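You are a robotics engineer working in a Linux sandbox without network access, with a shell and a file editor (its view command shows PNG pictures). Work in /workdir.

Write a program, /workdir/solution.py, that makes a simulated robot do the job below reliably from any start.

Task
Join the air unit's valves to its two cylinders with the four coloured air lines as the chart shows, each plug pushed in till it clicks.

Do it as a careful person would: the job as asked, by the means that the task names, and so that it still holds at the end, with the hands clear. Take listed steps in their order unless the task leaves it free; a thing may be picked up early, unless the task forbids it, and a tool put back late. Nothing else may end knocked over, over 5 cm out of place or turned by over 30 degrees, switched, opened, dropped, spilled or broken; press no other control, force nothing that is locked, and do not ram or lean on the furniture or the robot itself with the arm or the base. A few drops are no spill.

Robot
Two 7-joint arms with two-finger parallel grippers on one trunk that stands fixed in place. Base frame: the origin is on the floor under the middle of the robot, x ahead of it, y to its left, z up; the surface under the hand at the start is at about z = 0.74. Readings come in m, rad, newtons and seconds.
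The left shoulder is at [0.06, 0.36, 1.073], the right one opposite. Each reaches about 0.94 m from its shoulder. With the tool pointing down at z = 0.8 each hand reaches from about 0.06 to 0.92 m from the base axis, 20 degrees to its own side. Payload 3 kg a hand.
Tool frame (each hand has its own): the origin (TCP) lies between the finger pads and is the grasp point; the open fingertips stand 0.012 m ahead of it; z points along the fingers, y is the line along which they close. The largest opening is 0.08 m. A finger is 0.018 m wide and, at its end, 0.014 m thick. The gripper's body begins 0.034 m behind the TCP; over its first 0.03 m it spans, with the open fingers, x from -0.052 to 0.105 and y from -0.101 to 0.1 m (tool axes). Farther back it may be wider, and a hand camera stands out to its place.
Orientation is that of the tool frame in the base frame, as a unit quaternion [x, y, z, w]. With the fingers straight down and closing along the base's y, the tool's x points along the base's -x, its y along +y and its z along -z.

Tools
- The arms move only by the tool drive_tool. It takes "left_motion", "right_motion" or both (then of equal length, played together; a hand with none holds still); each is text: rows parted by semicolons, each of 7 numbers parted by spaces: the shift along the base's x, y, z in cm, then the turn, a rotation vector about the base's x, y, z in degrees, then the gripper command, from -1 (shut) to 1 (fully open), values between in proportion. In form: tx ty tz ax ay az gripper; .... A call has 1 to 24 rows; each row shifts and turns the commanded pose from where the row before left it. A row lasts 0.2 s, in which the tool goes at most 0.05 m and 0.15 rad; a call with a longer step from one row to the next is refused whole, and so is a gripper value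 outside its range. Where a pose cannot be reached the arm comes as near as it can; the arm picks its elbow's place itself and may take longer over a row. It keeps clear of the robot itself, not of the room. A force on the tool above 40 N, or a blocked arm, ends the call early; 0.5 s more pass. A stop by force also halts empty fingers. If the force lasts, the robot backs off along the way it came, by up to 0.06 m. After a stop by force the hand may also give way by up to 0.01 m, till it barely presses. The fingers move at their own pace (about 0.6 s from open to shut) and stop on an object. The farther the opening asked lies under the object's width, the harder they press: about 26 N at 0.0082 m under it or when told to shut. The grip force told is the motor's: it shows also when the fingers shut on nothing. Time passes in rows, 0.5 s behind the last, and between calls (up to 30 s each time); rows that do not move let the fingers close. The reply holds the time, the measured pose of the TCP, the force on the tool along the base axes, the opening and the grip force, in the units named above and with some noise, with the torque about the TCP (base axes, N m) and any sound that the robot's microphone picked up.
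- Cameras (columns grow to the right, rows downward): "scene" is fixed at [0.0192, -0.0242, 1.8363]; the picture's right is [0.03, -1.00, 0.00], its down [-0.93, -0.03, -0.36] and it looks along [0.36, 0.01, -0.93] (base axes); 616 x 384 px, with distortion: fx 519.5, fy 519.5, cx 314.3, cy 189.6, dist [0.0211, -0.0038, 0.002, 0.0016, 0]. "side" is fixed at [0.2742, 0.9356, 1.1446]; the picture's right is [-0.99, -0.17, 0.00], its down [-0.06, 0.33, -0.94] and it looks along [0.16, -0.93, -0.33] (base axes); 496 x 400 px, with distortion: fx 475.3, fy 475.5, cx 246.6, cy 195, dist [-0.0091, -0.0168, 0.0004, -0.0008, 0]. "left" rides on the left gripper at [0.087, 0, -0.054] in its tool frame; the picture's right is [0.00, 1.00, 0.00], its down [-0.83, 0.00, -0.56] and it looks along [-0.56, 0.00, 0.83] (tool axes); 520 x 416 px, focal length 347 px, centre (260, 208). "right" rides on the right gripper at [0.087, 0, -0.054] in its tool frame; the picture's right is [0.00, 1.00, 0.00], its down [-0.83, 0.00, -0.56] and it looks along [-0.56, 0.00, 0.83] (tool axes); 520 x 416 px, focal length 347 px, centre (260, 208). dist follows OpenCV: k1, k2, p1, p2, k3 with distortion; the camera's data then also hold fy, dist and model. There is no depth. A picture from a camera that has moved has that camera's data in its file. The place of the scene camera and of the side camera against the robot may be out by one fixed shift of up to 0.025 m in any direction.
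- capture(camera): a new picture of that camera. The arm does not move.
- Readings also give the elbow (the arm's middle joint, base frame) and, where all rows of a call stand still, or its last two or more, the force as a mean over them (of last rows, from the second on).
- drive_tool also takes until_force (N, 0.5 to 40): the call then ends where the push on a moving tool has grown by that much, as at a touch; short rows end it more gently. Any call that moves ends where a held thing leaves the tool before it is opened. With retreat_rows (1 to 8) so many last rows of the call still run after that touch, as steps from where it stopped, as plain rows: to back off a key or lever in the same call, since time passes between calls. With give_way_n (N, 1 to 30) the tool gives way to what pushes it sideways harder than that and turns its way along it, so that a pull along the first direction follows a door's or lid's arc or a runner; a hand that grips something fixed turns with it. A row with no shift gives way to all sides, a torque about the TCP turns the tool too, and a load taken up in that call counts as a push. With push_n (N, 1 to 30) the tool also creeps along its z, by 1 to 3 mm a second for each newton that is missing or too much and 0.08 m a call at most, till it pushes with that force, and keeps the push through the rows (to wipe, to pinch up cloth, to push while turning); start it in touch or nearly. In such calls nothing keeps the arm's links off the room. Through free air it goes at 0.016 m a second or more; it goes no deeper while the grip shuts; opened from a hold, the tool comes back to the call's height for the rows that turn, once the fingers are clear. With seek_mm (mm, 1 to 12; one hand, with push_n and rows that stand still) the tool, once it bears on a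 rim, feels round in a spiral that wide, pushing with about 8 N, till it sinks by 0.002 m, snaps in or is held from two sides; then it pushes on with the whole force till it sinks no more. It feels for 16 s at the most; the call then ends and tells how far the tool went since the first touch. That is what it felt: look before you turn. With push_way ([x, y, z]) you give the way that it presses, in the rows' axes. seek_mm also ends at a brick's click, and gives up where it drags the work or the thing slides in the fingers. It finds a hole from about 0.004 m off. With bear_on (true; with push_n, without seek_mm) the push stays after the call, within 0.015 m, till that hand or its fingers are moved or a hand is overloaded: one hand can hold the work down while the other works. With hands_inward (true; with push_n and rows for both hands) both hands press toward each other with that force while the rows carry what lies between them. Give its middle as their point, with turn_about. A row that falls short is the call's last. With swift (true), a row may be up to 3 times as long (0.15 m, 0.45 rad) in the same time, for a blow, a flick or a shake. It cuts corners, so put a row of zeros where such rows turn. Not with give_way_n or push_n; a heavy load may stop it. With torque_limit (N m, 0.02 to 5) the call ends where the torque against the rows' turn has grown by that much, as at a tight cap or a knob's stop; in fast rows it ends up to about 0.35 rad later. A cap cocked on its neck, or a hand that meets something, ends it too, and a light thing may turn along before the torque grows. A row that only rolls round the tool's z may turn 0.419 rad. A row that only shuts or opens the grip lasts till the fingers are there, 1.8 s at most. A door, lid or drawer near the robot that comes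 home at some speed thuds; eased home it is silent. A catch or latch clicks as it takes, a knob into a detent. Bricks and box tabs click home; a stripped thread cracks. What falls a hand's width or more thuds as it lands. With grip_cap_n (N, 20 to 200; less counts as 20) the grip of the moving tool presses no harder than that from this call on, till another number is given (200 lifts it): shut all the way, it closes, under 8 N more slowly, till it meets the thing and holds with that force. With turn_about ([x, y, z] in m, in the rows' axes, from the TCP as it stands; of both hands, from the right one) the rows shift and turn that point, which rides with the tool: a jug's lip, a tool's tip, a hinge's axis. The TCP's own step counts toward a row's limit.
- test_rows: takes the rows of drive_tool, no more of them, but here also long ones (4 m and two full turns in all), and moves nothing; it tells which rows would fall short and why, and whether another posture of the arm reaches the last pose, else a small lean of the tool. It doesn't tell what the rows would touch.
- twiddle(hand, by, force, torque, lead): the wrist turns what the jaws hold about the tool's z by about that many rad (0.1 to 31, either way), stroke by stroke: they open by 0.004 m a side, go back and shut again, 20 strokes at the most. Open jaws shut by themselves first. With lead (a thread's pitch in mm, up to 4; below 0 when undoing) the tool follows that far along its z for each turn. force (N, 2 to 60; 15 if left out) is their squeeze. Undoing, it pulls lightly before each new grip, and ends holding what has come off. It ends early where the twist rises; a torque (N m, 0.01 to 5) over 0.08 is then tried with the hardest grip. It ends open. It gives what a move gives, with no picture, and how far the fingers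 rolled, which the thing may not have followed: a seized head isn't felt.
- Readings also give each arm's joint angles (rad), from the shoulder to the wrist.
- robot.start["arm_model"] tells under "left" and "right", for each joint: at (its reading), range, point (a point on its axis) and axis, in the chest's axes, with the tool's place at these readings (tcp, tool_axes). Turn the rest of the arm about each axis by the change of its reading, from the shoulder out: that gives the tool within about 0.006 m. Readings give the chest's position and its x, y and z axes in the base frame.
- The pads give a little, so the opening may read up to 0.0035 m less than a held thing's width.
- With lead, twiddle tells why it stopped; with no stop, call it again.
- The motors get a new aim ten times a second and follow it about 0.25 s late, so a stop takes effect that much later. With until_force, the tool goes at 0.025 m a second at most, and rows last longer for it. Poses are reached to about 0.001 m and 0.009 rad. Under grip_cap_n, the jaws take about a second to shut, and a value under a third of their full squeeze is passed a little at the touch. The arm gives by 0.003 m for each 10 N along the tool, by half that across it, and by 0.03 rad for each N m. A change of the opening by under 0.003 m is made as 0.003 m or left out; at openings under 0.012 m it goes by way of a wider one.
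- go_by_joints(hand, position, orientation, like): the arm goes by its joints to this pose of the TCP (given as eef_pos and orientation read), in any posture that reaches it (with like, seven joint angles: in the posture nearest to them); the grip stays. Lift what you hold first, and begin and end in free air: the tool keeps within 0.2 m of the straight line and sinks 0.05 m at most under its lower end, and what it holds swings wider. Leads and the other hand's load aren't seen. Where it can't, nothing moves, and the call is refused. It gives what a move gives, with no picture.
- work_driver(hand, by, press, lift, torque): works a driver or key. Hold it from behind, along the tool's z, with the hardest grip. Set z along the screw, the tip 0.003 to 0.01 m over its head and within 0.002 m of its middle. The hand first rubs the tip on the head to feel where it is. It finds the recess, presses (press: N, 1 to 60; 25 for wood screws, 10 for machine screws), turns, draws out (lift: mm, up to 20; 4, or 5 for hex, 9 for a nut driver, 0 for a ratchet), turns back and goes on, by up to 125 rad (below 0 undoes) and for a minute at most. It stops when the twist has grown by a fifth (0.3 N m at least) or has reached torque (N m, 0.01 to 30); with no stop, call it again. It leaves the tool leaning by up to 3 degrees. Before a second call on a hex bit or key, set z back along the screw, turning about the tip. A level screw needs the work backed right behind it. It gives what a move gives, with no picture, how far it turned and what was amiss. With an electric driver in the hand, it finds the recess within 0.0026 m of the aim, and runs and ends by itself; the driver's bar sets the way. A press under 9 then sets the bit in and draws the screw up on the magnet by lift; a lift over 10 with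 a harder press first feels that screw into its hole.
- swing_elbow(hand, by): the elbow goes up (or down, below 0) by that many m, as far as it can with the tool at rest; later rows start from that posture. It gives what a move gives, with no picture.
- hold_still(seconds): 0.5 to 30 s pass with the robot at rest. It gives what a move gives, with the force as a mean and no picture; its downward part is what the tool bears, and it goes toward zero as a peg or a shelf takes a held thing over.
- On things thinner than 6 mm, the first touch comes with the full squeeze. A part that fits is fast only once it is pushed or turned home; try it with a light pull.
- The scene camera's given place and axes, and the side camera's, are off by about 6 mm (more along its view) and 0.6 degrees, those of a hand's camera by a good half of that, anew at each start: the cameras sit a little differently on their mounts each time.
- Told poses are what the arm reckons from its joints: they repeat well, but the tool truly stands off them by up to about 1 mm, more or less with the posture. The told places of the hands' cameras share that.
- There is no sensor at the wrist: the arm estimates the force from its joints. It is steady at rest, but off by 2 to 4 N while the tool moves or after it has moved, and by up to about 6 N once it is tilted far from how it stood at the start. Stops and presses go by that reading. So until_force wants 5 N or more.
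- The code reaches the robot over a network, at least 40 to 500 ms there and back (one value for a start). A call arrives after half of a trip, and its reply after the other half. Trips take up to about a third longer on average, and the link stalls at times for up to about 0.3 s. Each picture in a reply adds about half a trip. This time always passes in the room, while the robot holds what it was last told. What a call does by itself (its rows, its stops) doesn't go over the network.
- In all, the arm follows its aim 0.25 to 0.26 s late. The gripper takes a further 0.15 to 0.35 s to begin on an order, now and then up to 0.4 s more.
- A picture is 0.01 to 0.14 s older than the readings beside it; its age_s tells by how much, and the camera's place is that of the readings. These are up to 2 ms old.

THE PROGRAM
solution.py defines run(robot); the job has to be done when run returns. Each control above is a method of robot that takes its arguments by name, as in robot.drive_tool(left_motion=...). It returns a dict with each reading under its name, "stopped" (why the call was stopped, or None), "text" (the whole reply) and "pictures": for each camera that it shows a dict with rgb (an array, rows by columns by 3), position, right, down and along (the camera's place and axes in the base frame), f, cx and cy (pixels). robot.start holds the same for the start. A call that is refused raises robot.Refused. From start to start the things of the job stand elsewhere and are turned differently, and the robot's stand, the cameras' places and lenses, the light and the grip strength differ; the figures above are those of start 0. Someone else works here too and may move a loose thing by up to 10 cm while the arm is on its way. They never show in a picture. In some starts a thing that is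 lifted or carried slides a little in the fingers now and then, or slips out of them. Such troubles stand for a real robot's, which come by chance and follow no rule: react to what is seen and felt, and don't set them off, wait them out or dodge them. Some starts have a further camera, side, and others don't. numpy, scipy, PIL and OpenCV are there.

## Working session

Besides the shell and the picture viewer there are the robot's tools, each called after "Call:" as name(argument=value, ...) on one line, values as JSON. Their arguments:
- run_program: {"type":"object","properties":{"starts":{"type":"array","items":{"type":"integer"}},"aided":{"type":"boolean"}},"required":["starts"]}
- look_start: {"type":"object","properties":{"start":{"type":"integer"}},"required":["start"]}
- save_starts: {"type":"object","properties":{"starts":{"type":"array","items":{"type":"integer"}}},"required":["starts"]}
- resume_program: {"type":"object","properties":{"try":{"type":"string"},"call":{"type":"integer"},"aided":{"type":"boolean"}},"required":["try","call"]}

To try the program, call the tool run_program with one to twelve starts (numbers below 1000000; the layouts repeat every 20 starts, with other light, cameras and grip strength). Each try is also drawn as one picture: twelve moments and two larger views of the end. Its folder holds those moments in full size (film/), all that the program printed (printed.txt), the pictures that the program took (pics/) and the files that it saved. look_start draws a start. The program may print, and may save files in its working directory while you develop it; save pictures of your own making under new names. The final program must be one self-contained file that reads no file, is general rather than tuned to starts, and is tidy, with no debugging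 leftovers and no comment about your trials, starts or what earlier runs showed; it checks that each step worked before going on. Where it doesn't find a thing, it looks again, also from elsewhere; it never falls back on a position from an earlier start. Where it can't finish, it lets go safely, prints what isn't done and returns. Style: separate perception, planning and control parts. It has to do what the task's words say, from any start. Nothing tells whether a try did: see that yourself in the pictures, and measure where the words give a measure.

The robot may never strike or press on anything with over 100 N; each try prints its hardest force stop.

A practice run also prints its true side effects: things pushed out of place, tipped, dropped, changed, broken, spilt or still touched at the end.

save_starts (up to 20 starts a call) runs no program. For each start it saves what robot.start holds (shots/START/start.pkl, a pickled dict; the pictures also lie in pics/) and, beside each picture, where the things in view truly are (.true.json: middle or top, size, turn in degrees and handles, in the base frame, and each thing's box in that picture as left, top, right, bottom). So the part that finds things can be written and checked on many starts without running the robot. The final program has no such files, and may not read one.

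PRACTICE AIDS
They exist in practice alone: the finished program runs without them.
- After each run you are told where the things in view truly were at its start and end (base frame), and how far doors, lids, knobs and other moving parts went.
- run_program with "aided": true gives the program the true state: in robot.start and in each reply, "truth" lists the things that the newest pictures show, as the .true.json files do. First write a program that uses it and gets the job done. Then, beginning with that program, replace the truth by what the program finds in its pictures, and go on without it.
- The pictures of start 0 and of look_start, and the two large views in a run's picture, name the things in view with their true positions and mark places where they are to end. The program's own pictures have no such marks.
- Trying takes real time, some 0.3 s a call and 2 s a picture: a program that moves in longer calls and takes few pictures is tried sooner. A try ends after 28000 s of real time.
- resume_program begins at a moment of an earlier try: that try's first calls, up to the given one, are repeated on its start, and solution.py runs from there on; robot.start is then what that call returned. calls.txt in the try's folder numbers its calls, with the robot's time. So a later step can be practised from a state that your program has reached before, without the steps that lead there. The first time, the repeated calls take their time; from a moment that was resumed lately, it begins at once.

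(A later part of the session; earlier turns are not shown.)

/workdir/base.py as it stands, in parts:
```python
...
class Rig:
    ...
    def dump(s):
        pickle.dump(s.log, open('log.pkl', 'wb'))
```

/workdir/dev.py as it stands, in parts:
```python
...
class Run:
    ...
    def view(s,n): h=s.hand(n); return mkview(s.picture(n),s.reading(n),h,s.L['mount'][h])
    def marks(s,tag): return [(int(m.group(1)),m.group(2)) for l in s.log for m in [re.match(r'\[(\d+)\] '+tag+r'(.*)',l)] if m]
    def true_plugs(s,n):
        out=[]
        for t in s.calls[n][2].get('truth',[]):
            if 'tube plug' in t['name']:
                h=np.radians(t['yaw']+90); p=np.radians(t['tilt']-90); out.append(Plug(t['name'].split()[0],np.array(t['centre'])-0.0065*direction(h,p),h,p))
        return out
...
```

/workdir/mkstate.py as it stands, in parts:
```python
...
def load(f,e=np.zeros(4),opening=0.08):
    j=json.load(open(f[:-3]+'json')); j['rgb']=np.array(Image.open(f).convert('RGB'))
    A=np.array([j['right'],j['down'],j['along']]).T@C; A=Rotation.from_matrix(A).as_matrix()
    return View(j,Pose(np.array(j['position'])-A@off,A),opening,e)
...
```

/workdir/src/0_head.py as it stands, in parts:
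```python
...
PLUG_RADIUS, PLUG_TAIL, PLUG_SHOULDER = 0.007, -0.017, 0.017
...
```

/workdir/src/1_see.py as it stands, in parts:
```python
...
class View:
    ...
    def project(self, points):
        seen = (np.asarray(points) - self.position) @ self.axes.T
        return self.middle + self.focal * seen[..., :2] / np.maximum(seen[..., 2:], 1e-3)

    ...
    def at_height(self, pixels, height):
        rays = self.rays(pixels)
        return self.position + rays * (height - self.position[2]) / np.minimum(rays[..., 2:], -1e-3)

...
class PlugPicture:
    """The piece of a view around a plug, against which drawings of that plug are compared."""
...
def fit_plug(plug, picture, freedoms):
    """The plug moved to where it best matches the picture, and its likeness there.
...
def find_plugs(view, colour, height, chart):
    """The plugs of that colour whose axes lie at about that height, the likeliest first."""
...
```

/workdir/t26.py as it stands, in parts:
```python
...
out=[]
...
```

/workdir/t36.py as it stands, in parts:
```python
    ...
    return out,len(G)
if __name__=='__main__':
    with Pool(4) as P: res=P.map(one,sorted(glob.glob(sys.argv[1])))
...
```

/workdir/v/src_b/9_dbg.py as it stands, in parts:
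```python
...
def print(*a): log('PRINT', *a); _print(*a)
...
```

```bash
cd /workdir; cat src/1_see.py
```

```text
# ======================================================================================
# Perception
# ======================================================================================

def white_balanced(rgb):
    """The picture scaled so that its prevailing colour, that of the grey table, is neutral."""
    image = rgb.astype(np.float32) + 4
    pixels = image[::4, ::4].reshape(-1, 3)
    pixels = pixels[(pixels.max(1) < 245) & (pixels.min(1) > 45)]
    if len(pixels) < 200:
        return image / 255
    shares = pixels / pixels.mean(1, keepdims=True)
    off = np.abs(shares - np.median(shares, axis=0)).max(1)
    cast = np.median(shares[off <= max(0.08, np.median(off))], axis=0)
    return image / cast / 255


def sample(image, pixels):
    return map_coordinates(image, [pixels[..., 1], pixels[..., 0]], order=1, mode="nearest")


def ramp(value, low, high):
    return np.clip((value - low) / (high - low), 0, 1)


class View:
    """A picture of a hand's camera. mount_error: that camera's true shift in tool axes, and its roll."""

    def __init__(self, picture, tool, opening, mount_error):
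        self.tool, self.opening = tool, opening
        self.position = np.array(picture["position"]) + tool.axes @ mount_error[:3]
        roll = Rotation.from_euler("z", mount_error[3]).as_matrix()
        self.axes = roll @ np.array([picture["right"], picture["down"], picture["along"]])
        self.focal, self.middle = picture["f"], np.array([picture["cx"], picture["cy"]], float)
        self.rgb = white_balanced(picture["rgb"])
        self.grey = self.rgb.mean(2)
        self.hsv = cv2.cvtColor(self.rgb, cv2.COLOR_RGB2HSV)
        self.clear = self._not_fingers()
        self._tints = {}

    def project(self, points):
        seen = (np.asarray(points) - self.position) @ self.axes.T
        return self.middle + self.focal * seen[..., :2] / np.maximum(seen[..., 2:], 1e-3)

    def rays(self, pixels):
        flat = (np.asarray(pixels, float) - self.middle) / self.focal
        return flat @ self.axes[:2] + self.axes[2]

    def at_height(self, pixels, height):
        rays = self.rays(pixels)
        return self.position + rays * (height - self.position[2]) / np.minimum(rays[..., 2:], -1e-3)

    def shows(self, points):
        return sample(self.clear, self.project(points)) > 0.99

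    def pixels_per_metre(self, point):
        return self.focal / max((point - self.position) @ self.axes[2], 1e-3)

    def tint(self, colour):
        """How surely each pixel has that colour, from 0 to 1."""
        if colour not in self._tints:
            hue, saturation, value = cv2.split(self.hsv)
            off = np.abs((hue - HUES[colour] + 180) % 360 - 180)
            width = {"red": 18, "yellow": 13, "green": 35, "blue": 22}[colour]
            tint = ramp(off, width + 4, width - 4) * ramp(saturation, 0.25, 0.55) * ramp(value, 0.07, 0.13)
            self._tints[colour] = tint.astype(np.float32)
        return self._tints[colour]

    def colour_strength(self, colour):
        """How strongly each pixel leans toward that colour; unlike the tint, this still shows under a sheen."""
        pure = cv2.cvtColor(np.float32([[[HUES[colour], 1, 1]]]), cv2.COLOR_HSV2RGB)[0, 0]
        pure -= pure.mean()
        return np.maximum(self.rgb @ pure / (pure @ pure) / (self.grey + 0.3), 0).astype(np.float32)

    def _not_fingers(self):
        clear = np.zeros(self.grey.shape, np.float32)
        clear[1:-1, 1:-1] = 1
        tip = grid([-0.0095, 0.0095], [0.0, 0.016], [-0.006, 0.0125])
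        link = np.vstack([grid([-0.0105, 0.0105], [0.007, 0.018], [-0.005]),
                          grid([-0.012, 0.012], [0.016, 0.032], [-0.034])])
        for side in (-1, 1):
            for part in (tip, link):
                corners = self.tool.to_base((part + [0, self.opening / 2, 0]) * [1, side, 1])
                cv2.fillConvexPoly(clear, cv2.convexHull(np.rint(self.project(corners)).astype(np.int32)), 0)
        return clear


def blobs(mask):
    """Middles and areas of the patches of a mask."""
    _, _, stats, middles = cv2.connectedComponentsWithStats(mask.astype(np.uint8))
    return middles[1:], stats[1:, cv2.CC_STAT_AREA]


# ---- The hand camera's own place ------------------------------------------------------

def pad_outline(opening):
    """Points on the edges of both dark finger pads in tool axes, each with a point just outside."""
    edges_mm = (((8.55, 2.0, 10.3), (8.55, 8.0, 10.3), (0, 0, 1), 8),
                ((8.55, 9.5, 10.0), (8.55, 9.6, -3.0), (0, 1, 0), 12),
                ((6.5, 7.9, -5.6), (-7.0, 7.9, -5.6), (0, 1, 0), 10),
                ((-8.55, 1.5, -5.1), (-8.55, 7.0, -5.1), (-1, 0, 0), 6))
    rows = [(point, np.subtract(end, start), outward)
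            for start, end, outward, count in edges_mm for point in np.linspace(start, end, count)]
    points, along, outward = (np.array(column) / 1000 for column in zip(*rows))
    points += [0, opening / 2, 0]
    return tuple(np.vstack([part, part * [1, -1, 1]]) for part in (points, along, outward))


def pad_edges(view):
    """The pads' outline in the base frame, and its outward normals in the picture."""
    local, along, outward = pad_outline(view.opening)
    points = view.tool.to_base(local)
    told = view.project(points)
    normals = (view.project(view.tool.to_base(local + 0.01 * along)) - told)[:, ::-1] * [1, -1]
    normals /= np.linalg.norm(normals, axis=1, keepdims=True)
    sides = np.sign(((view.project(view.tool.to_base(local + outward)) - told) * normals).sum(1))
    return points, normals * sides[:, None]


def find_mount_error(views):
    """A hand camera's shift and roll off its told place, from the pads in uncorrected views, or None."""
    outlines = [(view, *pad_edges(view)) for view in views]

    def seen(view, points, error):
        pixels = view.project(points - (error[..., :3] @ view.tool.axes.T)[..., None, :])
        return pixels + error[..., None, 3:] * (pixels - view.middle)[..., ::-1] * [-1, 1]

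    def contrast(image, pixels, across):
        return sample(image, pixels + across) - sample(image, pixels - across)

    sideways = np.arange(-0.012, 0.0121, 0.0007)
    shifts = grid(sideways, sideways, np.arange(-0.02, 0.0201, 0.002)) @ views[0].axes @ views[0].tool.axes
    errors = np.pad(shifts, ((0, 0), (0, 1)))
    scores = 0
    for view, points, normals in outlines:
        soft = cv2.GaussianBlur(np.sqrt(view.grey), (0, 0), 1.8)
        scores = scores + np.clip(contrast(soft, seen(view, points, errors), normals), -0.06, 0.06).mean(1)
    error = errors[np.argmax(scores)]
    for reach in (5.0, 2.0):
        edges = []
        for view, points, normals in outlines:
            probes = seen(view, points, error) + np.linspace(-reach, reach, 41)[:, None, None] * normals
            steps = contrast(cv2.GaussianBlur(view.grey, (0, 0), 0.7), probes, 0.6 * normals)
            pixels = probes[steps.argmax(0), np.arange(len(points))]
            found = (steps.max(0) > 0.016) & (pixels[:, 1] < len(view.grey) - 3)
            edges.append((view, points[found], normals[found], pixels[found]))
        if sum(len(edge[1]) for edge in edges) < 20 * len(views):
            return None
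        fit = least_squares(lambda e: np.concatenate([((seen(view, points, e) - pixels) * normals).sum(1)
                                                      for view, points, normals, pixels in edges]),
                            error, loss="soft_l1", f_scale=0.5, x_scale=1e-3)
        error = fit.x
    return error if np.median(np.abs(fit.fun)) < 1.3 else None


# ---- The air unit ---------------------------------------------------------------------

def match_row(points, offsets, tolerance):
    """Lays a row of marks with these leftward offsets on points in a plane.

    Returns (score, middle, heading, index of the nearest point per mark) of the best fit, or None.
    """
    best = None
    gaps = offsets[:, None] - offsets[None, :]
    for left, right in grid(np.arange(len(points)), np.arange(len(points))):
        step = points[left] - points[right]
        length = np.linalg.norm(step)
        if step[1] <= 0.7 * length:
            continue
        for a, b in np.argwhere((np.abs(gaps - length) < tolerance) & (gaps > 0.04)):
            middle = (points[left] + points[right] - (offsets[a] + offsets[b]) * step / length) / 2
            misses = np.linalg.norm((middle + np.outer(offsets, step / length))[:, None] - points, axis=2)
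            score = np.clip(1 - (misses.min(1) / tolerance) ** 2, 0, 1).sum()
            if best is None or score > best[0]:
                best = (score, middle, np.arctan2(-step[0], step[1]), misses.argmin(1))
    return best


def port_rings(view):
    """Pixels of the blue patches that have a port ring's size and lie beside brass."""
    middles, areas = blobs(view.tint("blue") * view.clear > 0.4)
    brass = maximum_filter(view.tint("yellow"), 13)
    scales = np.array([view.pixels_per_metre(p) for p in view.at_height(middles, NOMINAL_TABLE + PORT_HEIGHT)])
    areas = areas / np.maximum(scales, 1) ** 2
    return middles[(areas > 15e-6) & (areas < 300e-6) & (sample(brass, middles) > 0.3)]


def find_unit(views):
    """The unit's rough place from its row of blue port rings, or None."""
    rings = [port_rings(view) for view in views]
    best = None
    for table in NOMINAL_TABLE + np.arange(-0.08, 0.081, 0.004):
        points = np.vstack([view.at_height(pixels, table + PORT_HEIGHT + 0.002) for view, pixels in zip(views, rings)])
        match = match_row(points[:, :2], PORT_OFFSETS, 0.006)
        if match and (best is None or match[0] > best[0]):
            best = (*match[:3], table)
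    if best is None or best[0] < 5.2:
        return None
    _, middle, heading, table = best
    return Unit(upright_pose([*middle, table], heading))


def find_port_hole(view, unit, index, reach):
    """The pixel of an empty port's hole, sought within reach of where the unit has it, or None."""
    step, half = 0.00025, 26
    port = unit.port(index)
    span = np.arange(-half - round(reach / step), half + round(reach / step) + 1) * step
    face = port + span[None, :, None] * unit.frame.axes[:, 1] + span[:, None, None] * UP
    pixels = view.project(face)
    patch = np.dstack([sample(np.ascontiguousarray(view.rgb[..., c]), pixels) for c in range(3)])
    radius = np.hypot(*np.meshgrid(*[np.arange(-half, half + 1) * step] * 2))
    shades = np.array([[0.16, 0.16, 0.17], [0.45, 0.46, 0.5], [0.1, 0.3, 0.55]], np.float32)
    model = shades[np.digitize(radius, [0.0031, 0.0039])]
    sight = (port - view.position) / np.linalg.norm(port - view.position)
    blur = 0.9 / view.pixels_per_metre(port) / step
    model = cv2.GaussianBlur(model, (0, 0), blur, sigmaY=blur / max(np.hypot(*sight[:2]), 0.3))
    scores = cv2.matchTemplate(patch, model, cv2.TM_CCOEFF_NORMED, mask=(radius <= 0.0062).astype(np.float32))
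    scores = np.where(np.abs(scores) <= 1, scores, 0)
    row, column = np.unravel_index(scores.argmax(), scores.shape)
    ring = pixels[row:row + 2 * half + 1, column:column + 2 * half + 1][(radius > 0.0048) & (radius < 0.006)]
    if scores.max() < 0.6 or sample(view.clear, ring).min() < 0.99 or sample(view.tint("blue"), ring).mean() < 0.5:
        return None
    return pixels[row + half, column + half]


def refine_unit(unit, views, reach):
    """Fits the unit to the port holes in close views. Returns it with the ports that agree."""
    holes = [(view, index, find_port_hole(view, unit, index, reach))
             for view in views for index in range(len(PORT_OFFSETS)) if view.shows([unit.port(index)])[0]]
    holes = [hole for hole in holes if hole[2] is not None]

    def moved(change):
        return Unit(upright_pose(unit.frame.position + change[:3], unit.heading + change[3]))

    def misses(change):
        placed = moved(change)
        return np.ravel([view.project(placed.port(index)) - pixel for view, index, pixel in holes])

    if not holes:
        return unit, []
    spread = np.array([1, 1, 1, 5]) * reach / 2
    fit = least_squares(lambda change: np.r_[misses(change), 0.5 * change / spread], np.zeros(4),
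                        loss="soft_l1", x_scale=spread)
    errors = np.linalg.norm(misses(fit.x).reshape(-1, 2), axis=1)
    return moved(fit.x), [index for (_, index, _), error in zip(holes, errors) if error < 2.5]


def steadied_depth(unit, views):
    """Depth is what pictures tell least well: a table height that agrees with the told one is averaged with it."""
    sight = unit.frame.position + PORT_HEIGHT * UP - np.mean([view.position for view in views], axis=0)
    off = NOMINAL_TABLE - unit.table
    return Unit(unit.frame.shifted(sight / sight[2] * off / 2)) if abs(off) < 0.004 else unit


# ---- The chart ------------------------------------------------------------------------

def read_chart(view, table):
    """The chart's place and its four connections, from the colours of its port dots, or None."""
    points, colours = [], []
    for colour in HUES:
        depth = cv2.distanceTransform((view.tint(colour) * view.clear > 0.3).astype(np.uint8), cv2.DIST_L2, 5)
        depth = cv2.GaussianBlur(depth, (0, 0), 1.0)
        for pixel in blobs((depth == maximum_filter(depth, 13)) & (depth > 1.8))[0]:
            point = view.at_height(pixel, table + CHART_DOT_HEIGHT)
            if 0.0032 < sample(depth, pixel[None])[0] / view.pixels_per_metre(point) < 0.008:
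                points.append(point[:2])
                colours.append(colour)
    match = match_row(np.reshape(points, (-1, 2)), CHART_DOTS, 0.007)
    if match is None or match[0] < 7.05:
        return None
    _, middle, heading, dots = match
    lines = {}
    for colour in HUES:
        ports = [port for port, dot in enumerate(dots) if colours[dot] == colour]
        if len(ports) != 2 or (ports[0] in VALVE_PORTS) == (ports[1] in VALVE_PORTS):
            return None
        lines[colour] = tuple(sorted(ports, key=lambda port: port not in VALVE_PORTS))
    return Chart(upright_pose([*middle, table], heading), lines)


# ---- The plugs ------------------------------------------------------------------------

def plug_frame(plug):
    side = direction(plug.heading + np.pi / 2)
    return Pose(plug.centre, np.column_stack([plug.axis, side, np.cross(plug.axis, side)]))


def plug_part_points(part):
    angles = np.linspace(0, 2 * np.pi, 20, endpoint=False)
    return np.array([[x, radius * np.cos(a), radius * np.sin(a)] for x, radius in part for a in angles])


class PlugPicture:
    """The piece of a view around a plug, against which drawings of that plug are compared."""
    ZOOM = 3
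    TUBE = ((-0.023, TUBE_RADIUS), (PLUG_TAIL, TUBE_RADIUS))
    PARTS = [(plug_part_points(part), (part[0][0] + part[-1][0]) / 2, coloured)
             for part, coloured in ((TUBE, 1), (PLUG_SLEEVE, 0), (PLUG_BODY, 1), (PLUG_NUT, 0))]

    def __init__(self, view, plug):
        self.view = view
        self.scale = min(1.0, 1600 / view.pixels_per_metre(plug.centre))
        self.size = int(0.064 * view.pixels_per_metre(plug.centre) * self.scale)
        self.corner = view.project(plug.centre) - self.size / 2 / self.scale
        pixels = self.corner + np.dstack(np.meshgrid(np.arange(self.size), np.arange(self.size))) / self.scale
        self.tint = sample(view.tint(plug.colour), pixels)
        self.clear = sample(view.clear, pixels)

    def drawing(self, plug):
        """How much of each pixel the plug's coloured parts would cover."""
        frame = plug_frame(plug)
        camera_along = frame.to_local(self.view.position)[0]
        canvas = np.zeros((self.size * self.ZOOM,) * 2, np.uint8)
        for points, _, coloured in sorted(self.PARTS, key=lambda part: -abs(part[1] - camera_along)):
            pixels = ((self.view.project(frame.to_base(points)) - self.corner) * self.scale + 0.5) * self.ZOOM - 0.5
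            hull = cv2.convexHull(np.rint(np.clip(pixels, -1e4, 1e4) * 16).astype(np.int32))
            cv2.fillConvexPoly(canvas, hull, 255 * coloured, cv2.LINE_AA, 4)
        return cv2.resize(canvas, (self.size,) * 2, interpolation=cv2.INTER_AREA).astype(np.float32) / 255

    def likeness(self, plug):
        """Overlap of drawing and picture near the plug: 1 where they are the same, 0 where they don't meet."""
        drawn = self.drawing(plug)
        near = np.minimum(4 * cv2.blur(drawn, (self.size // 14 * 2 + 1,) * 2), 1) * self.clear
        return (np.minimum(drawn, self.tint) * near).sum() / ((np.maximum(drawn, self.tint) * near).sum() + 1)


def fit_plug(plug, picture, freedoms):
    """The plug moved to where it best matches the picture, and its likeness there.

    Each freedom is a typical step: the shift of the centre, then the change of heading and of pitch.
    """
    freedoms = np.array(freedoms)

    def moved(amounts):
        change = amounts @ freedoms
        return Plug(plug.colour, plug.centre + change[:3], wrapped(plug.heading + change[3]), plug.pitch + change[4])

    def unlikeness(amounts):
        return -picture.likeness(moved(amounts))

    amounts = np.zeros(len(freedoms))
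    for size in (1.0, -0.4):
        simplex = amounts + size * np.vstack([np.zeros(len(freedoms)), np.eye(len(freedoms))])
        fit = minimize(unlikeness, amounts, method="Nelder-Mead",
                       options={"initial_simplex": simplex, "xatol": 0.05, "fatol": 1e-3})
        amounts = fit.x
    return moved(amounts), -fit.fun


def tail_evidence(view, plug):
    """How clearly a black sleeve and then a thin tube follow behind the plug's body, from 0 to 1."""
    frame = plug_frame(plug)
    sleeve = view.project(frame.to_base(grid(np.linspace(-0.017, -0.011, 7), [-0.001, 0, 0.001], [0.001])))
    body = view.project(frame.to_base(grid([-0.005, 0, 0.005], [-0.002, 0.002], [0.004])))
    value = np.ascontiguousarray(view.hsv[..., 2])
    dark = ramp(np.percentile(sample(value, sleeve), 15) / max(np.median(sample(value, body)), 0.05), 0.9, 0.6)
    behind = view.project(frame.to_base(grid(np.linspace(-0.036, -0.02, 5), np.linspace(-0.01, 0.01, 21), [0.0])))
    tube = ramp(sample(view.tint(plug.colour), behind).reshape(5, -1).max(1), 0.1, 0.5).mean()
    return (dark + tube) / 2


def hidden_by_chart(view, chart, point):
    outline = view.project(chart.frame.to_base(CHART_SHEET)).astype(np.float32)
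    behind = (chart.frame.to_local(point) - CHART_SHEET[0])[0] > 0
    return behind and cv2.pointPolygonTest(outline, tuple(map(float, view.project(point))), False) >= 0


def find_plugs(view, colour, height, chart):
    """The plugs of that colour whose axes lie at about that height, the likeliest first."""
    depth = cv2.distanceTransform((view.tint(colour) * view.clear > 0.5).astype(np.uint8), cv2.DIST_L2, 5)
    depth = cv2.GaussianBlur(depth, (0, 0), 1.0)
    lying_flat = [[0.002, 0, 0, 0, 0], [0, 0.002, 0, 0, 0], [0, 0, 0, 0.2, 0]]
    found = []
    for pixel in blobs((depth == maximum_filter(depth, 7)) & (depth > 2.0))[0]:
        centre = view.at_height(pixel, height)
        radius = sample(depth, pixel[None])[0] / view.pixels_per_metre(centre)
        if not 0.004 < radius < 0.011 or np.linalg.norm(centre - view.position) > 0.8:
            continue
        if hidden_by_chart(view, chart, centre) or any(np.linalg.norm(centre - p.centre) < 0.009 for _, p in found):
            continue
        guesses = [Plug(colour, centre, heading) for heading in np.linspace(-np.pi, np.pi, 24, endpoint=False)]
        picture = PlugPicture(view, guesses[0])
        guess = max(guesses, key=lambda g: picture.likeness(g) + 0.15 * tail_evidence(view, g))
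        if picture.likeness(guess) < 0.45:
            continue
        fits = [fit_plug(g, picture, lying_flat) for g in (guess, replace(guess, heading=guess.heading + np.pi))]
        plug, likeness = max(fits, key=lambda fit: fit[1] + 0.3 * tail_evidence(view, fit[0]))
        evidence = tail_evidence(view, plug)
        whole = view.shows(plug.centre + np.outer([-0.02, 0.012], plug.axis)).all()
        if whole and likeness > 0.65 and evidence > 0.6:
            found.append((likeness + 0.3 * evidence, plug))
    return [plug for _, plug in sorted(found, key=lambda item: -item[0])]


def find_held_plug(view, expected):
    """The plug between the fingers, as it has slid or tipped along the pads; None if it isn't there.

    It is placed by the edges where tube, sleeve, body and nut meet along its top; the last may lie below
    the picture. A slide along the line of sight hardly shows, so only the slide across it is sought.
    """
    forward, side = direction(expected.heading), direction(expected.heading + np.pi / 2)
    across = np.cross(side, expected.centre - view.position)
    shifts, pitches = grid(np.arange(-0.007, 0.0071, 0.0001), np.radians(np.arange(-20, 32, 0.5))).T
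    centres = expected.centre + np.outer(shifts, across / np.linalg.norm(across))
    axes = np.outer(np.cos(pitches), forward) + np.outer(np.sin(pitches), UP)
    strength = cv2.blur(view.colour_strength(expected.colour), (5, 1))
    steps, faintest = [], 0.04
    for along, radius, sign in ((PLUG_TAIL + 0.001, TUBE_RADIUS, -1), (*PLUG_SLEEVE[-1], 1), (*PLUG_BODY[-1], -1)):
        pixels = view.project(centres + along * axes + radius * np.cross(axes, side))
        steps.append(sum(sign * weight * (sample(strength, pixels + [0, rows]) - sample(strength, pixels - [0, rows]))
                         for rows, weight in ((1.0, 1.0), (2.5, 0.3))))
    steps = np.maximum(steps, 0)
    steps[-1, pixels[:, 1] > len(strength) - 3] = faintest
    best = np.argmax(np.sqrt(steps).sum(0) - pitches ** 2)
    return replace(expected, centre=centres[best], pitch=pitches[best]) if steps[:, best].min() >= faintest else None


def plug_in_port(unit, port, colour, gap=0.0):
    forward = direction(unit.heading)
    return Plug(colour, unit.port(port) - (PLUG_SHOULDER + gap) * forward, unit.heading)


def find_port_gap(view, unit, port, colour):
    """How far the plug of that colour in that port stands out from fully home; None if none is seen there."""
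    home = plug_in_port(unit, port, colour)
    if not view.shows([home.centre])[0]:
        return None
    picture = PlugPicture(view, home)
    guess = max((plug_in_port(unit, port, colour, gap) for gap in np.arange(0, 0.0121, 0.003)), key=picture.likeness)
    freedoms = [[*0.002 * direction(unit.heading + turn), 0, 0] for turn in (0, np.pi / 2)]
    plug, likeness = fit_plug(guess, picture, freedoms)
    along, across, _ = plug_frame(home).to_local(plug.centre)
    return -along if likeness > 0.55 and abs(across) < 0.005 and -0.014 < along < 0.006 else None


# ---- The tubes ------------------------------------------------------------------------

def trace_tube(view, plug, table):
    """Follows the tube from a plug. Returns points along it and how far it has turned to the left."""
    step, bends = TRACE_STEP, np.radians(np.arange(-40, 41, 4))
    turns, tint = grid(bends, bends[::2]), view.tint(plug.colour) * view.clear
    point, heading = plug.centre + PLUG_TAIL * plug.axis, plug.heading + np.pi
    points = [point]
    while len(points) * step < TUBE_LENGTH:
        headings = heading + turns[:, :1] + turns[:, 1:] * np.repeat([0, 1, 2], 2)
        ahead = point + np.cumsum(step / 2 * np.stack([np.cos(headings), np.sin(headings), 0 * headings], -1), axis=1)
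        ahead[..., 2] = max(table + TUBE_RADIUS, point[2] - 0.003)
        tints = sample(tint, view.project(ahead)).mean(1)
        best = np.argmax(tints - 0.25 * turns[:, 0] ** 2 - 0.15 * np.diff(turns)[:, 0] ** 2)
        if tints[best] < 0.1:
            break
        point, heading = ahead[best, 1], headings[best, 1]
        points.append(point)
    return np.array(points), heading - plug.heading - np.pi


def lies_under(view, colour, points, other_colour, other_points):
    """Whether the other line is seen on top where the two cross."""
    own, other = (np.linspace(p[:-1], p[1:], 5, endpoint=False).reshape(-1, 3) for p in (points, other_points))
    if not len(own) or not len(other):
        return False
    crossing = view.project(own[np.linalg.norm(own[:, None, :2] - other[:, :2], axis=2).min(1) < 0.0025])
    lead = sample(view.tint(other_colour), crossing) - sample(view.tint(colour), crossing)
    return len(lead) > 0 and lead.max() > 0.3 and lead.mean() > 0


def litter(view, points, plug=None, colours=tuple(HUES)):
    """The share of these points of the table where a line of those colours lies, apart from that plug."""
    counted = view.clear.copy()
    if plug:
        body = view.project(plug_frame(plug).to_base(1.2 * plug_part_points(PLUG_BODY)))
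        cv2.fillConvexPoly(counted, cv2.convexHull(np.rint(body).astype(np.int32)), 0)
    pixels = view.project(points)
    tints = np.max([sample(view.tint(colour), pixels) for colour in colours], axis=0)
    return float(np.mean(tints * sample(counted, pixels)))


def cover(views, point, colour):
    """The share of the space over that point which lines of other colours cross, at a height where all views agree."""
    disc = grid(np.linspace(-0.021, 0.021, 15), np.linspace(-0.021, 0.021, 15), [0.0])
    disc = point + disc[np.linalg.norm(disc, axis=1) < 0.022]
    shares = [[litter(view, layer, colours=set(HUES) - {colour}) for view in views if view.shows(layer).all()]
              for layer in disc + np.outer(np.arange(0.014, 0.07, 0.007), UP)[:, None]]
    return max(min(seen, default=0.0) for seen in shares)


def find_loose_ends(views, colour, unit, chart, filled_ports):
    """The ends of that line which lie on the table, each from the view that shows it best."""
    height, sightings = unit.table + PLUG_RADIUS, []
    seated = [plug_in_port(unit, port, colour).centre for port in filled_ports.intersection(chart.lines[colour])]
    for view in views:
        for plug in find_plugs(view, colour, height, chart):
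            on_table = unit.frame.to_local(plug.centre)[0] > -TABLE_DEPTH
            if on_table and all(np.linalg.norm(plug.centre - view.at_height(view.project(centre), height)) > 0.015
                                and np.linalg.norm(plug.centre - centre) < TUBE_LENGTH + 0.05 for centre in seated):
                sightings.append((view, plug))
    distinct = []
    for view, plug in sorted(sightings, key=lambda s: np.linalg.norm(s[1].centre - s[0].position)):
        if all(view is seen_in or np.linalg.norm(plug.centre - other.centre) > 0.013 for seen_in, other in distinct):
            distinct.append((view, plug))
    ends = []
    for view, plug in distinct:
        tube, turn = trace_tube(view, plug, unit.table)
        offsets = [plug_frame(plug).to_local(other.centre)[1] for _, other in distinct if other is not plug]
        curl = -turn / np.pi if len(tube) >= 30 or not offsets else offsets[0] / 0.03
        ends.append(LooseEnd(plug, view, tube, float(np.clip(curl, -1, 1)), cover(views, plug.centre, colour)))
    return ends


def spots_along(view, colour, points, unit, from_loose_end):
    """Places on a traced tube where it lies on the table."""
    spots = []
    for index in range(3, len(points) - 1, 2):
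        x, _, z = unit.frame.to_local(points[index])
        way = (points[index + 1] - points[index - 1]) * (-1 if from_loose_end else 1)
        rest = (index * TRACE_STEP if from_loose_end else TUBE_LENGTH - index * TRACE_STEP) - PLUG_TAIL
        if x > 0.012 - TABLE_DEPTH and z < 2 * TUBE_RADIUS:
            spots.append(TubeSpot(colour, points[index], np.arctan2(way[1], way[0]), rest, view))
    return spots


def find_tube_spots(views, colour, unit, chart, filled_ports, ends):
    """Places where that line's tube lies on the table, followed from its loose ends and from its seated plug."""
    spots = [spot for end in ends for spot in spots_along(end.view, colour, end.tube, unit, True)]
    for port in filled_ports.intersection(chart.lines[colour]):
        traces = [(view, trace_tube(view, plug_in_port(unit, port, colour), unit.table)[0]) for view in views]
        view, points = max(traces, key=lambda trace: len(trace[1]))
        spots += spots_along(view, colour, points, unit, False)
    return spots


def refine_tube_spot(spot, views):
    """That spot at its true height, from two close views taken side by side; None if they show no tube there."""
    offsets = grid(np.arange(-0.03, 0.0301, 0.001), np.arange(0, PORT_HEIGHT, 0.001))
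    points = spot.point + offsets @ [direction(spot.heading + np.pi / 2), UP]
    tints = np.min([sample(cv2.GaussianBlur(view.tint(spot.colour) * view.clear, (0, 0), 3), view.project(points))
                    for view in views], axis=0)
    best = np.argmax(tints - 6 * np.linalg.norm(offsets, axis=1))
    return replace(spot, point=points[best]) if tints[best] > 0.3 else None
```

```bash
cd /workdir; cp v/final_b.py solution.py; cat dev.py mkres.py mkex2.py pm.py t37.py t38.py; ls runs | tail -14; grep -n -E "PRINT|held|grasp" runs/044_start431/log.txt | tail -40 | cut -c1-170
```

```text
import glob,pickle,numpy as np
src=''.join(open(f).read() for f in sorted(glob.glob('/workdir/src/[0-3]_*.py')))
exec(compile(src,'src','exec'))
def tool_of(l,h): return Pose(np.array(l[h+'_eef_pos']),Rotation.from_quat(l[h+'_orientation']).as_matrix())
def mkview(p,l,h,e=np.zeros(4)): return View(p,tool_of(l,h),l[h+'_opening'],e)
def survey(s):
    L=pickle.load(open(f'/workdir/runs/007_start{s}/log.pkl','rb'))
    E={}
    for h in HANDS: E[h]=find_mount_error([mkview(r['pictures'][h],l,h) for n,hh,r,l in L if n in('start','B') and hh in (h,None)])
    return E,{(n,h):(mkview(r['pictures'][h],l,h,E[h]),r['truth']) for n,h,r,l in L[1:]}
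import json,re,os
from PIL import Image
class Run:
    def __init__(s,d):
        s.d=d if os.path.isdir(d) else sorted(glob.glob('/workdir/runs/'+d+'*'))[0]
        s.L=pickle.load(open(s.d+'/log.pkl','rb')); s.calls=[None]+s.L['calls']; s.log=open(s.d+'/log.txt').read().splitlines()
        s.unit=Unit(upright_pose(*s.L['unit'])); c=s.L['chart']; s.chart=c and Chart(upright_pose(c[0],c[1]),c[2])
    def reading(s,n):
        while s.calls[n][0]=='capture' or 'left_eef_pos' not in s.calls[n][2]: n-=1
        return s.calls[n][2]
    def hand(s,n): return s.calls[n][1]['camera']
    def picture(s,n):
        F=sorted((f for f in glob.glob(s.d+'/pics/*.png') if not os.path.basename(f).startswith('000')),key=lambda f:int(os.path.basename(f).split('_')[0]))
        f=F[sum(c[0]=='capture' for c in s.calls[1:n])]; assert s.hand(n) in os.path.basename(f)
        j=json.load(open(f[:-3]+'json')); j['rgb']=np.array(Image.open(f).convert('RGB')); j['file']=f; return j
    def view(s,n): h=s.hand(n); return mkview(s.picture(n),s.reading(n),h,s.L['mount'][h])
    def marks(s,tag): return [(int(m.group(1)),m.group(2)) for l in s.log for m in [re.match(r'\[(\d+)\] '+tag+r'(.*)',l)] if m]
    def true_plugs(s,n):
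        out=[]
        for t in s.calls[n][2].get('truth',[]):
            if 'tube plug' in t['name']:
                h=np.radians(t['yaw']+90); p=np.radians(t['tilt']-90); out.append(Plug(t['name'].split()[0],np.array(t['centre'])-0.0065*direction(h,p),h,p))
        return out
def outline(im,view,plug,col,z=1):
    f=plug_frame(plug)
    for part in (PLUG_SLEEVE,PLUG_BODY,PLUG_NUT):
        cv2.polylines(im,[cv2.convexHull(np.rint(view.project(f.to_base(plug_part_points(part)))*z).astype(np.int32))],True,col,1)
"""mkres.py RUNDIR 'ports' [rounds] : debug build that resumes with the state of an earlier run"""
import pickle,sys,glob
L=pickle.load(open(sys.argv[1]+'/log.pkl','rb'))
src=''.join(open(f).read() for f in sorted(glob.glob('/workdir/src/[0-49]_*.py')))
src+=f'''
def _init2(job, robot):
    _init(job, robot)
    job.arms.mount_error = {{h: np.array(v) for h, v in { {h:list(map(float,v)) for h,v in L['mount'].items()} !r}.items()}}
    job.unit = Unit(upright_pose({list(map(float,L['unit'][0]))}, {float(L['unit'][1])}))
    job.chart = Chart(upright_pose({list(map(float,L['chart'][0]))}, {float(L['chart'][1])}), { {c:tuple(map(int,v)) for c,v in L['chart'][2].items()} !r})
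    job.filled_ports = set([{sys.argv[2]}])
    job.find_unit = job.measure_unit = job.read_chart = lambda: None
Job.__init__ = _init2
Job.MOST_ROUNDS = {sys.argv[3] if len(sys.argv)>3 else 40}
'''
open('/workdir/solution.py','w').write(src)
"""mkex2.py RUNDIR 'ports' FILE : library + job state + experiment (defines exp(job))"""
import pickle,sys,glob
L=pickle.load(open(sys.argv[1]+'/log.pkl','rb'))
src=''.join(open(f).read() for f in sorted(glob.glob('/workdir/src/[0-4]_*.py')))
src+=f'''
def log(*a): print(*a)
def run(robot):
    job = Job(robot)
    job.arms.mount_error = {{h: np.array(v) for h, v in { {h:list(map(float,v)) for h,v in L['mount'].items()} !r}.items()}}
    job.unit = Unit(upright_pose({list(map(float,L['unit'][0]))}, {float(L['unit'][1])}))
    job.chart = Chart(upright_pose({list(map(float,L['chart'][0]))}, {float(L['chart'][1])}), { {c:tuple(map(int,v)) for c,v in L['chart'][2].items()} !r})
    job.filled_ports = set([{sys.argv[2]}])
    job.find_unit = job.measure_unit = job.read_chart = lambda: None
    exp(job, robot)
'''+open(sys.argv[3]).read()
open('/workdir/solution.py','w').write(src)
import sys; sys.path.insert(0,'/workdir')
from dev import *
from mont import mont
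R=Run(sys.argv[1]); ns=[int(a) for a in sys.argv[2].split(',')]
ims=[];L=[]
for n in ns:
    while R.calls[n][0]!='capture': n-=1
    ims.append(R.picture(n)['file']); L.append(f'{n} {R.hand(n)}')
mont(ims,int(sys.argv[3]) if len(sys.argv)>3 else 3,'/workdir/v/m.png',float(sys.argv[4]) if len(sys.argv)>4 else 1.0,L)
from dev import *
import sys
np.set_printoptions(precision=3,suppress=True,linewidth=200)
R=Run(sys.argv[1]); col=sys.argv[2]
for n in range(int(sys.argv[3]),int(sys.argv[4])):
    if R.calls[n][0]=='capture':
        P=[p for p in R.true_plugs(n) if p.colour==col]
        if P: print(n,round(R.reading(n)['time']),*[f'{R.unit.frame.to_local(p.centre)} {np.degrees(p.heading):.0f} {np.degrees(p.pitch):.0f} |' for p in P])
from t35 import *
import time
np.set_printoptions(precision=3,suppress=True,linewidth=200)
for a in sys.argv[1:]:
    r,n=a.split(':'); R=Run(r); n=int(n); V=lookouts(R,n)
    filled={int(tt.split()[0]) for m,tt in R.marks('gap') if m<n}; room=Room(R.unit,R.chart,filled); t=time.time()
    ends={c:find_loose_ends(V,c,R.unit,R.chart,filled) for c,ports in R.chart.lines.items() if not filled>=set(ports)}
    col=[tt.split()[0] for m,tt in R.marks('grasp') if m==n][0]
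    C=plan_carries(col,ends,room); D=plan_drags(find_tube_spots(V,col,R.unit,R.chart,filled,ends[col]),ends,room,V); N=[d for e in ends[col] for d in plan_nudges(e,ends,room,V)]
    b=lambda L:min(L,key=lambda m:m.cost,default=None); L=R.unit.frame.to_local
    print(a,[(L(e.plug.centre)[:2],round(np.degrees(e.plug.heading)),round(e.cover,2)) for e in ends[col]],'carry',b(C) and round(b(C).cost,1),'drag',b(D) and round(b(D).cost,1),'nudge',b(N) and (round(b(N).cost,1),L(b(N).start.position)[:2],L(b(N).end.position)[:2],round(b(N).spot.rest,3)),f'{time.time()-t:.1f}s')
043_start414
043_start415
044_start416
044_start417
044_start418
044_start419
044_start421
044_start423
044_start425
044_start429
044_start430
044_start431
044_start432
044_start434
126:[368] grasp red moved [ 1.9 -0.7] skew 0 lean 6 open 0.026 cost 0.0 clear 0.0673 room inf cover 0.0
128:[378] held (array([-2.1, -0. , -2.1]), -11.0)
137:[395] grasp red moved [ 4.3 -0.1] skew 0 lean 6 open 0.021 cost 0.15 clear 0.0426 room inf cover 0.0
139:[401] held (array([-2.7, -0. , -3.1]), -16.5)
140:[401] PRINT Setback: the red plug has slid between the fingers
148:[421] grasp red moved [5.4 3.1] skew 0 lean 6 open 0.026 cost 0.0 clear 0.055 room inf cover 0.0
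150:[427] held (array([-3.2, -0. , -4.2]), -20.0)
151:[427] PRINT Setback: the red plug has slid between the fingers
162:[453] PRINT Setback: the fingers are 0.0000 m apart, which is not a tube's width
170:[469] grasp red moved [5.5 4.7] skew 0 lean 6 open 0.026 cost 0.0 clear 0.0552 room inf cover 0.0
172:[475] held None
173:[475] PRINT Setback: the red plug has slid between the fingers
181:[495] grasp red moved [5.4 4.6] skew 0 lean 6 open 0.026 cost 0.0 clear 0.0613 room inf cover 0.0
183:[501] held None
184:[501] PRINT Setback: the red plug has slid between the fingers
197:[541] grasp red moved [5.4 3.8] skew 0 lean 6 open 0.026 cost 0.0 clear 0.0448 room inf cover 0.0
199:[547] held (array([-3.2, -0. , -4.4]), -20.0)
200:[547] PRINT Setback: the red plug has slid between the fingers
213:[587] grasp red moved [ 5.2 -0.1] skew 0 lean 6 open 0.026 cost 0.0 clear 0.0219 room inf cover 0.0
215:[593] held (array([-3. ,  0. , -3.8]), -19.0)
216:[593] PRINT Setback: the red plug has slid between the fingers
229:[632] grasp yellow moved [2.6 0.8] skew -36 lean 6 open 0.037 cost 1.17 clear 0.0107 room 0.005 cover 0.0
231:[643] held (array([-3.3, -0. , -5. ]), -4.5)
232:[643] PRINT Setback: the yellow plug has slid between the fingers
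240:[661] grasp yellow moved [ 0.1 -0.4] skew 0 lean 6 open 0.026 cost 0.0 clear 0.0122 room inf cover 0.0
242:[671] held (array([-1. , -0. , -0.5]), -6.0)
252:[689] grasp yellow moved [-0.5  0.8] skew 0 lean 6 open 0.026 cost 0.0 clear 0.0291 room inf cover 0.0
254:[695] held (array([0.2, 0. , 0.5]), -0.5)
273:[753] grasp red moved [4.9 0.1] skew 0 lean 6 open 0.026 cost 0.0 clear 0.0202 room inf cover 0.0
275:[759] held (array([-3.2, -0. , -4.4]), -20.0)
276:[759] PRINT Setback: the red plug has slid between the fingers
287:[780] grasp red moved [5.2 0.1] skew 0 lean 6 open 0.026 cost 0.0 clear 0.0523 room inf cover 0.0
289:[786] held (array([-2.9, -0. , -3.3]), -18.0)
290:[786] PRINT Setback: the red plug has slid between the fingers
315:[865] grasp red moved [5.4 0.4] skew 0 lean 6 open 0.026 cost 0.0 clear 0.0181 room inf cover 0.0
319:[883] grasp red moved [4.6 1.7] skew 12 lean 6 open 0.03 cost 0.21 clear 0.0187 room inf cover 0.0
330:[930] grasp red moved [-2.8  9.6] skew -180 lean 6 open 0.026 cost 0.0 clear 0.0204 room inf cover 0.0
334:[949] grasp red moved [-2.5 11.4] skew -180 lean 6 open 0.026 cost 0.0 clear 0.0258 room inf cover 0.0
338:[966] grasp red moved [4.4 3. ] skew 0 lean 6 open 0.026 cost 0.0 clear 0.0223 room inf cover 0.0
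340:[980] PRINT Not done: the red plug is not in 1B
```

View /workdir/start0/pics/000_scene.png

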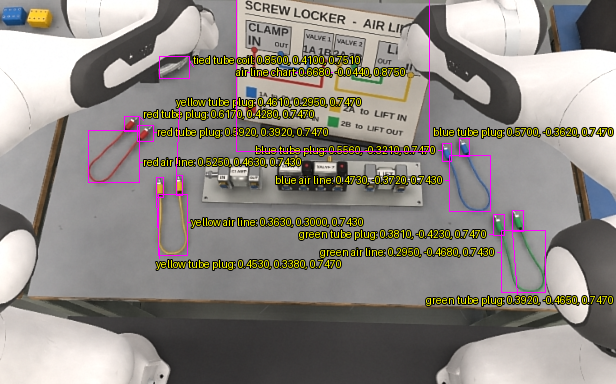

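```bash
cd /workdir; nproc; cat > t40.py <<'E'
from dev import *
import sys,pickle
from multiprocessing import Pool
def rest_height(p): return max(0.0073*np.cos(p)-PLUG_SHOULDER*np.sin(p), 0.003*np.cos(p)-0.031*np.sin(p)) if p<0 else PLUG_RADIUS
def one(d):
    R=Run(d); out=[]
    held=dict(R.marks('held'))
    for n,t in R.marks('grasp'):
        if R.calls[n][0]!='capture': continue
        col=t.split()[0]; V=R.view(n)
        P=find_plugs(V,col,R.unit.table+PLUG_RADIUS,R.chart)
        if not P: continue
        p=min(P,key=lambda p:np.linalg.norm((p.centre-V.tool.position)[:2]))
        T=[q for q in R.true_plugs(n) if q.colour==col]
        q=min(T,key=lambda q:np.linalg.norm(q.centre-p.centre)) if T else None
        pic=PlugPicture(V,p); L=[]; F=[]
        for deg in (0,-5,-10,-15,-20,-25):
            a=np.radians(deg); g=replace(p,centre=V.at_height(V.project(p.centre),R.unit.table+rest_height(a)),pitch=a)
            f,l=fit_plug(g,pic,[[0.002,0,0,0,0],[0,0.002,0,0,0],[0,0,0,0.2,0]]); L.append(l); F.append(f.centre)
        h=[held[m] for m in sorted(held) if n<m<n+16]
        out.append((os.path.basename(d),n,col,t,None if q is None else (q.centre,q.pitch,q.heading),L,F,h[:1],R.unit.table))
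    return out
if __name__=='__main__':
    D=sorted(glob.glob('/workdir/runs/04[234]_start*'))
    with Pool(os.cpu_count()) as p: O=sum(p.map(one,D,1),[])
    pickle.dump(O,open('v/tip.pkl','wb')); print(len(O))
E
time python3 t40.py
```

```text
2
478
real	1m7.335s
user	2m4.859s
sys	0m1.064s
```

```bash
cd /workdir; cat > t41.py <<'E'
import pickle,numpy as np,re
np.set_printoptions(precision=3,suppress=True,linewidth=200)
O=pickle.load(open('v/tip.pkl','rb'))
rows=[]
for d,n,col,t,q,L,F,h,table in O:
    if q is None: continue
    L=np.array(L); k=L.argmax(); tp=np.degrees(q[1])
    rows.append((tp,-5*k,L[k]-L[0]))
    if abs(tp)>6 or k>=2:
        print(d[2:],n,col,re.search(r'skew \S+',t).group(0),f'true {tp:.0f} z {1000*(q[0][2]-table):.1f} est {-5*k}',L,'err',(1000*(F[0]-q[0])).round(0),(1000*(F[k]-q[0])).round(0),h[0][-12:] if h else '')
rows=np.array(rows); flat=np.abs(rows[:,0])<3
print(len(rows),flat.sum(),np.unique(rows[flat,1],return_counts=True), np.percentile(rows[flat,2],[50,90,99,100]))
E
python3 t41.py
```

```text
2_start402 155 red skew 0 true -9 z 9.3 est -10 [0.884 0.893 0.898 0.879 0.828 0.766] err [ 1.  2. -2.] [-0. -0.  1.] -0.]), -8.5)
2_start402 614 yellow skew 144 true -5 z 8.8 est -10 [0.704 0.736 0.744 0.734 0.719 0.707] err [ 0.  0. -2.] [ 1. -0.  1.] 
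2_start408 275 yellow skew -24 true -7 z 9.0 est -5 [0.896 0.913 0.911 0.873 0.822 0.762] err [ 1. -0. -2.] [ 0. -1. -0.] 0.1]), -4.0)
3_start402 161 red skew 0 true -9 z 9.3 est -10 [0.887 0.895 0.898 0.871 0.818 0.755] err [ 0.  2. -2.] [-0. -0.  1.] 1.5]), -8.5)
3_start405 352 red skew 36 true -7 z 9.8 est -5 [0.903 0.907 0.904 0.882 0.846 0.798] err [ 1. -1. -3.] [ 0. -0. -1.] 1.4]), -7.5)
3_start412 290 yellow skew -12 true -18 z 12.9 est -20 [0.789 0.814 0.842 0.867 0.872 0.831] err [ 4. -2. -6.] [-1.  0.  1.] .4]), -16.5)
3_start412 341 yellow skew 0 true -18 z 12.9 est -15 [0.799 0.819 0.845 0.861 0.859 0.822] err [ 4.  1. -6.] [ 1.  0. -1.] .3]), -16.5)
3_start412 371 yellow skew 0 true -21 z 14.2 est -20 [0.767 0.789 0.817 0.843 0.856 0.843] err [ 4.  3. -7.] [ 0.  1. -1.] .9]), -18.0)
3_start412 447 yellow skew -12 true -20 z 13.1 est -20 [0.769 0.793 0.823 0.849 0.857 0.834] err [ 4.  3. -6.] [-0. -0.  0.] .5]), -17.0)
3_start412 473 yellow skew 0 true -23 z 14.4 est -25 [0.743 0.766 0.794 0.826 0.844 0.845] err [ 5.  3. -7.] [-1.  0.  1.] .5]), -19.0)
3_start412 497 yellow skew 0 true -23 z 14.4 est -25 [0.737 0.76  0.79  0.826 0.857 0.858] err [ 4.  3. -7.] [-2. -0.  1.] .1]), -18.5)
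3_start412 523 yellow skew 0 true -23 z 14.4 est -25 [0.738 0.76  0.789 0.821 0.841 0.845] err [ 5.  3. -7.] [-1.  0.  1.] .1]), -20.0)
3_start412 568 yellow skew 0 true -13 z 12.3 est -10 [0.833 0.854 0.864 0.859 0.827 0.782] err [ 3.  1. -5.] [ 1.  1. -2.] 3.3]), -9.0)
4_start416 191 blue skew -12 true 7 z 11.3 est 0 [0.883 0.855 0.819 0.775 0.714 0.71 ] err [ 2. -1. -4.] [ 2. -1. -4.] -2. ]), 8.0)
4_start418 139 red skew 36 true -8 z 9.4 est 0 [0.902 0.902 0.898 0.877 0.837 0.787] err [ 0. -1. -2.] [ 0. -1. -2.] -2. ]), 4.0)
4_start421 232 yellow skew -36 true 7 z 10.5 est 0 [0.808 0.799 0.78  0.754 0.727 0.689] err [ 1.  0. -4.] [ 1.  0. -4.] 
4_start421 255 yellow skew 12 true 7 z 8.5 est 0 [0.882 0.862 0.831 0.79  0.744 0.71 ] err [-11.   6.  -2.] [-11.   6.  -2.] -0.5]), 9.0)
4_start425 214 green skew 0 true -18 z 11.5 est -15 [0.839 0.844 0.852 0.862 0.851 0.822] err [ 1.  2. -4.] [-3.  1. -0.]  3.2]), 1.0)
4_start431 206 red skew -144 true -12 z 10.5 est -10 [0.82  0.859 0.894 0.89  0.865 0.836] err [ 0. -3. -3.] [-0.  0. -0.] 
4_start431 227 red skew 0 true -18 z 12.1 est -20 [0.801 0.824 0.85  0.875 0.881 0.843] err [-3.  2. -5.] [ 2. -0.  1.] .7]), -14.5)
4_start431 276 red skew 36 true -19 z 12.3 est -20 [0.778 0.79  0.805 0.816 0.818 0.795] err [ 0.  4. -5.] [-2.  1.  1.] .4]), -15.5)
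4_start431 330 red skew 0 true 8 z 9.2 est 0 [0.894 0.868 0.832 0.789 0.742 0.704] err [-7.  9. -2.] [-7.  9. -2.] -1. ]), 8.5)
4_start431 368 red skew 0 true -13 z 11.6 est -10 [0.864 0.878 0.882 0.878 0.835 0.779] err [-1.  4. -5.] [-3.  4. -1.] .1]), -11.0)
4_start431 395 red skew 0 true -18 z 12.1 est -20 [0.812 0.836 0.859 0.878 0.88  0.844] err [ 0. -4. -5.] [-4. -1.  1.] .1]), -16.5)
4_start431 421 red skew 0 true -23 z 13.7 est -25 [0.771 0.791 0.815 0.839 0.853 0.856] err [-3. -5. -7.] [-10.  -5.   2.] .2]), -20.0)
4_start431 469 red skew 0 true -22 z 13.6 est -25 [0.772 0.79  0.812 0.835 0.845 0.845] err [-3. -4. -7.] [-10.  -5.   2.]  None
4_start431 495 red skew 0 true -23 z 13.7 est -25 [0.775 0.794 0.818 0.841 0.853 0.854] err [-4. -4. -7.] [-10.  -4.   2.]  None
4_start431 541 red skew 0 true -21 z 13.5 est -20 [0.785 0.804 0.829 0.853 0.862 0.858] err [ 0. -4. -6.] [-5. -3. -0.] .4]), -20.0)
4_start431 587 red skew 0 true -20 z 12.4 est -20 [0.787 0.807 0.831 0.853 0.858 0.845] err [ 1. -4. -5.] [-3. -1.  1.] .8]), -19.0)
4_start431 661 yellow skew 0 true -7 z 8.9 est -5 [0.895 0.897 0.894 0.859 0.81  0.754] err [ 1. -1. -2.] [-1. -1. -0.] 0.5]), -6.0)
4_start431 753 red skew 0 true -21 z 13.5 est -20 [0.795 0.817 0.842 0.866 0.869 0.852] err [ 1. -5. -6.] [-3. -2. -0.] .4]), -20.0)
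4_start431 780 red skew 0 true -20 z 12.4 est -20 [0.794 0.814 0.835 0.854 0.86  0.843] err [ 0. -5. -5.] [-5. -2.  1.] .3]), -18.0)
4_start431 865 red skew 0 true -20 z 13.4 est -20 [0.79  0.811 0.834 0.857 0.862 0.852] err [ 1. -5. -6.] [-3. -1.  0.] 
4_start431 883 red skew 12 true -20 z 12.4 est -20 [0.801 0.822 0.844 0.865 0.867 0.849] err [ 1. -4. -5.] [-3. -1.  1.] 
4_start431 930 red skew -180 true -28 z 16.2 est -25 [0.757 0.787 0.817 0.856 0.903 0.928] err [-6.  5. -9.] [-1. -1. -0.] 
4_start431 949 red skew -180 true -28 z 16.2 est -25 [0.76  0.79  0.817 0.854 0.897 0.92 ] err [-7.  3. -9.] [-1. -3. -0.] 
4_start431 966 red skew 0 true -19 z 12.3 est -20 [0.809 0.828 0.851 0.87  0.871 0.848] err [-0. -4. -5.] [-5. -1.  1.] 
4_start432 113 red skew 24 true -12 z 10.7 est -10 [0.872 0.883 0.888 0.884 0.843 0.786] err [ 1.  5. -4.] [ 1.  2. -1.] 0.8]), -9.0)
478 387 (array([-5.,  0.]), array([ 22, 365])) [0.    0.    0.002 0.014]
```

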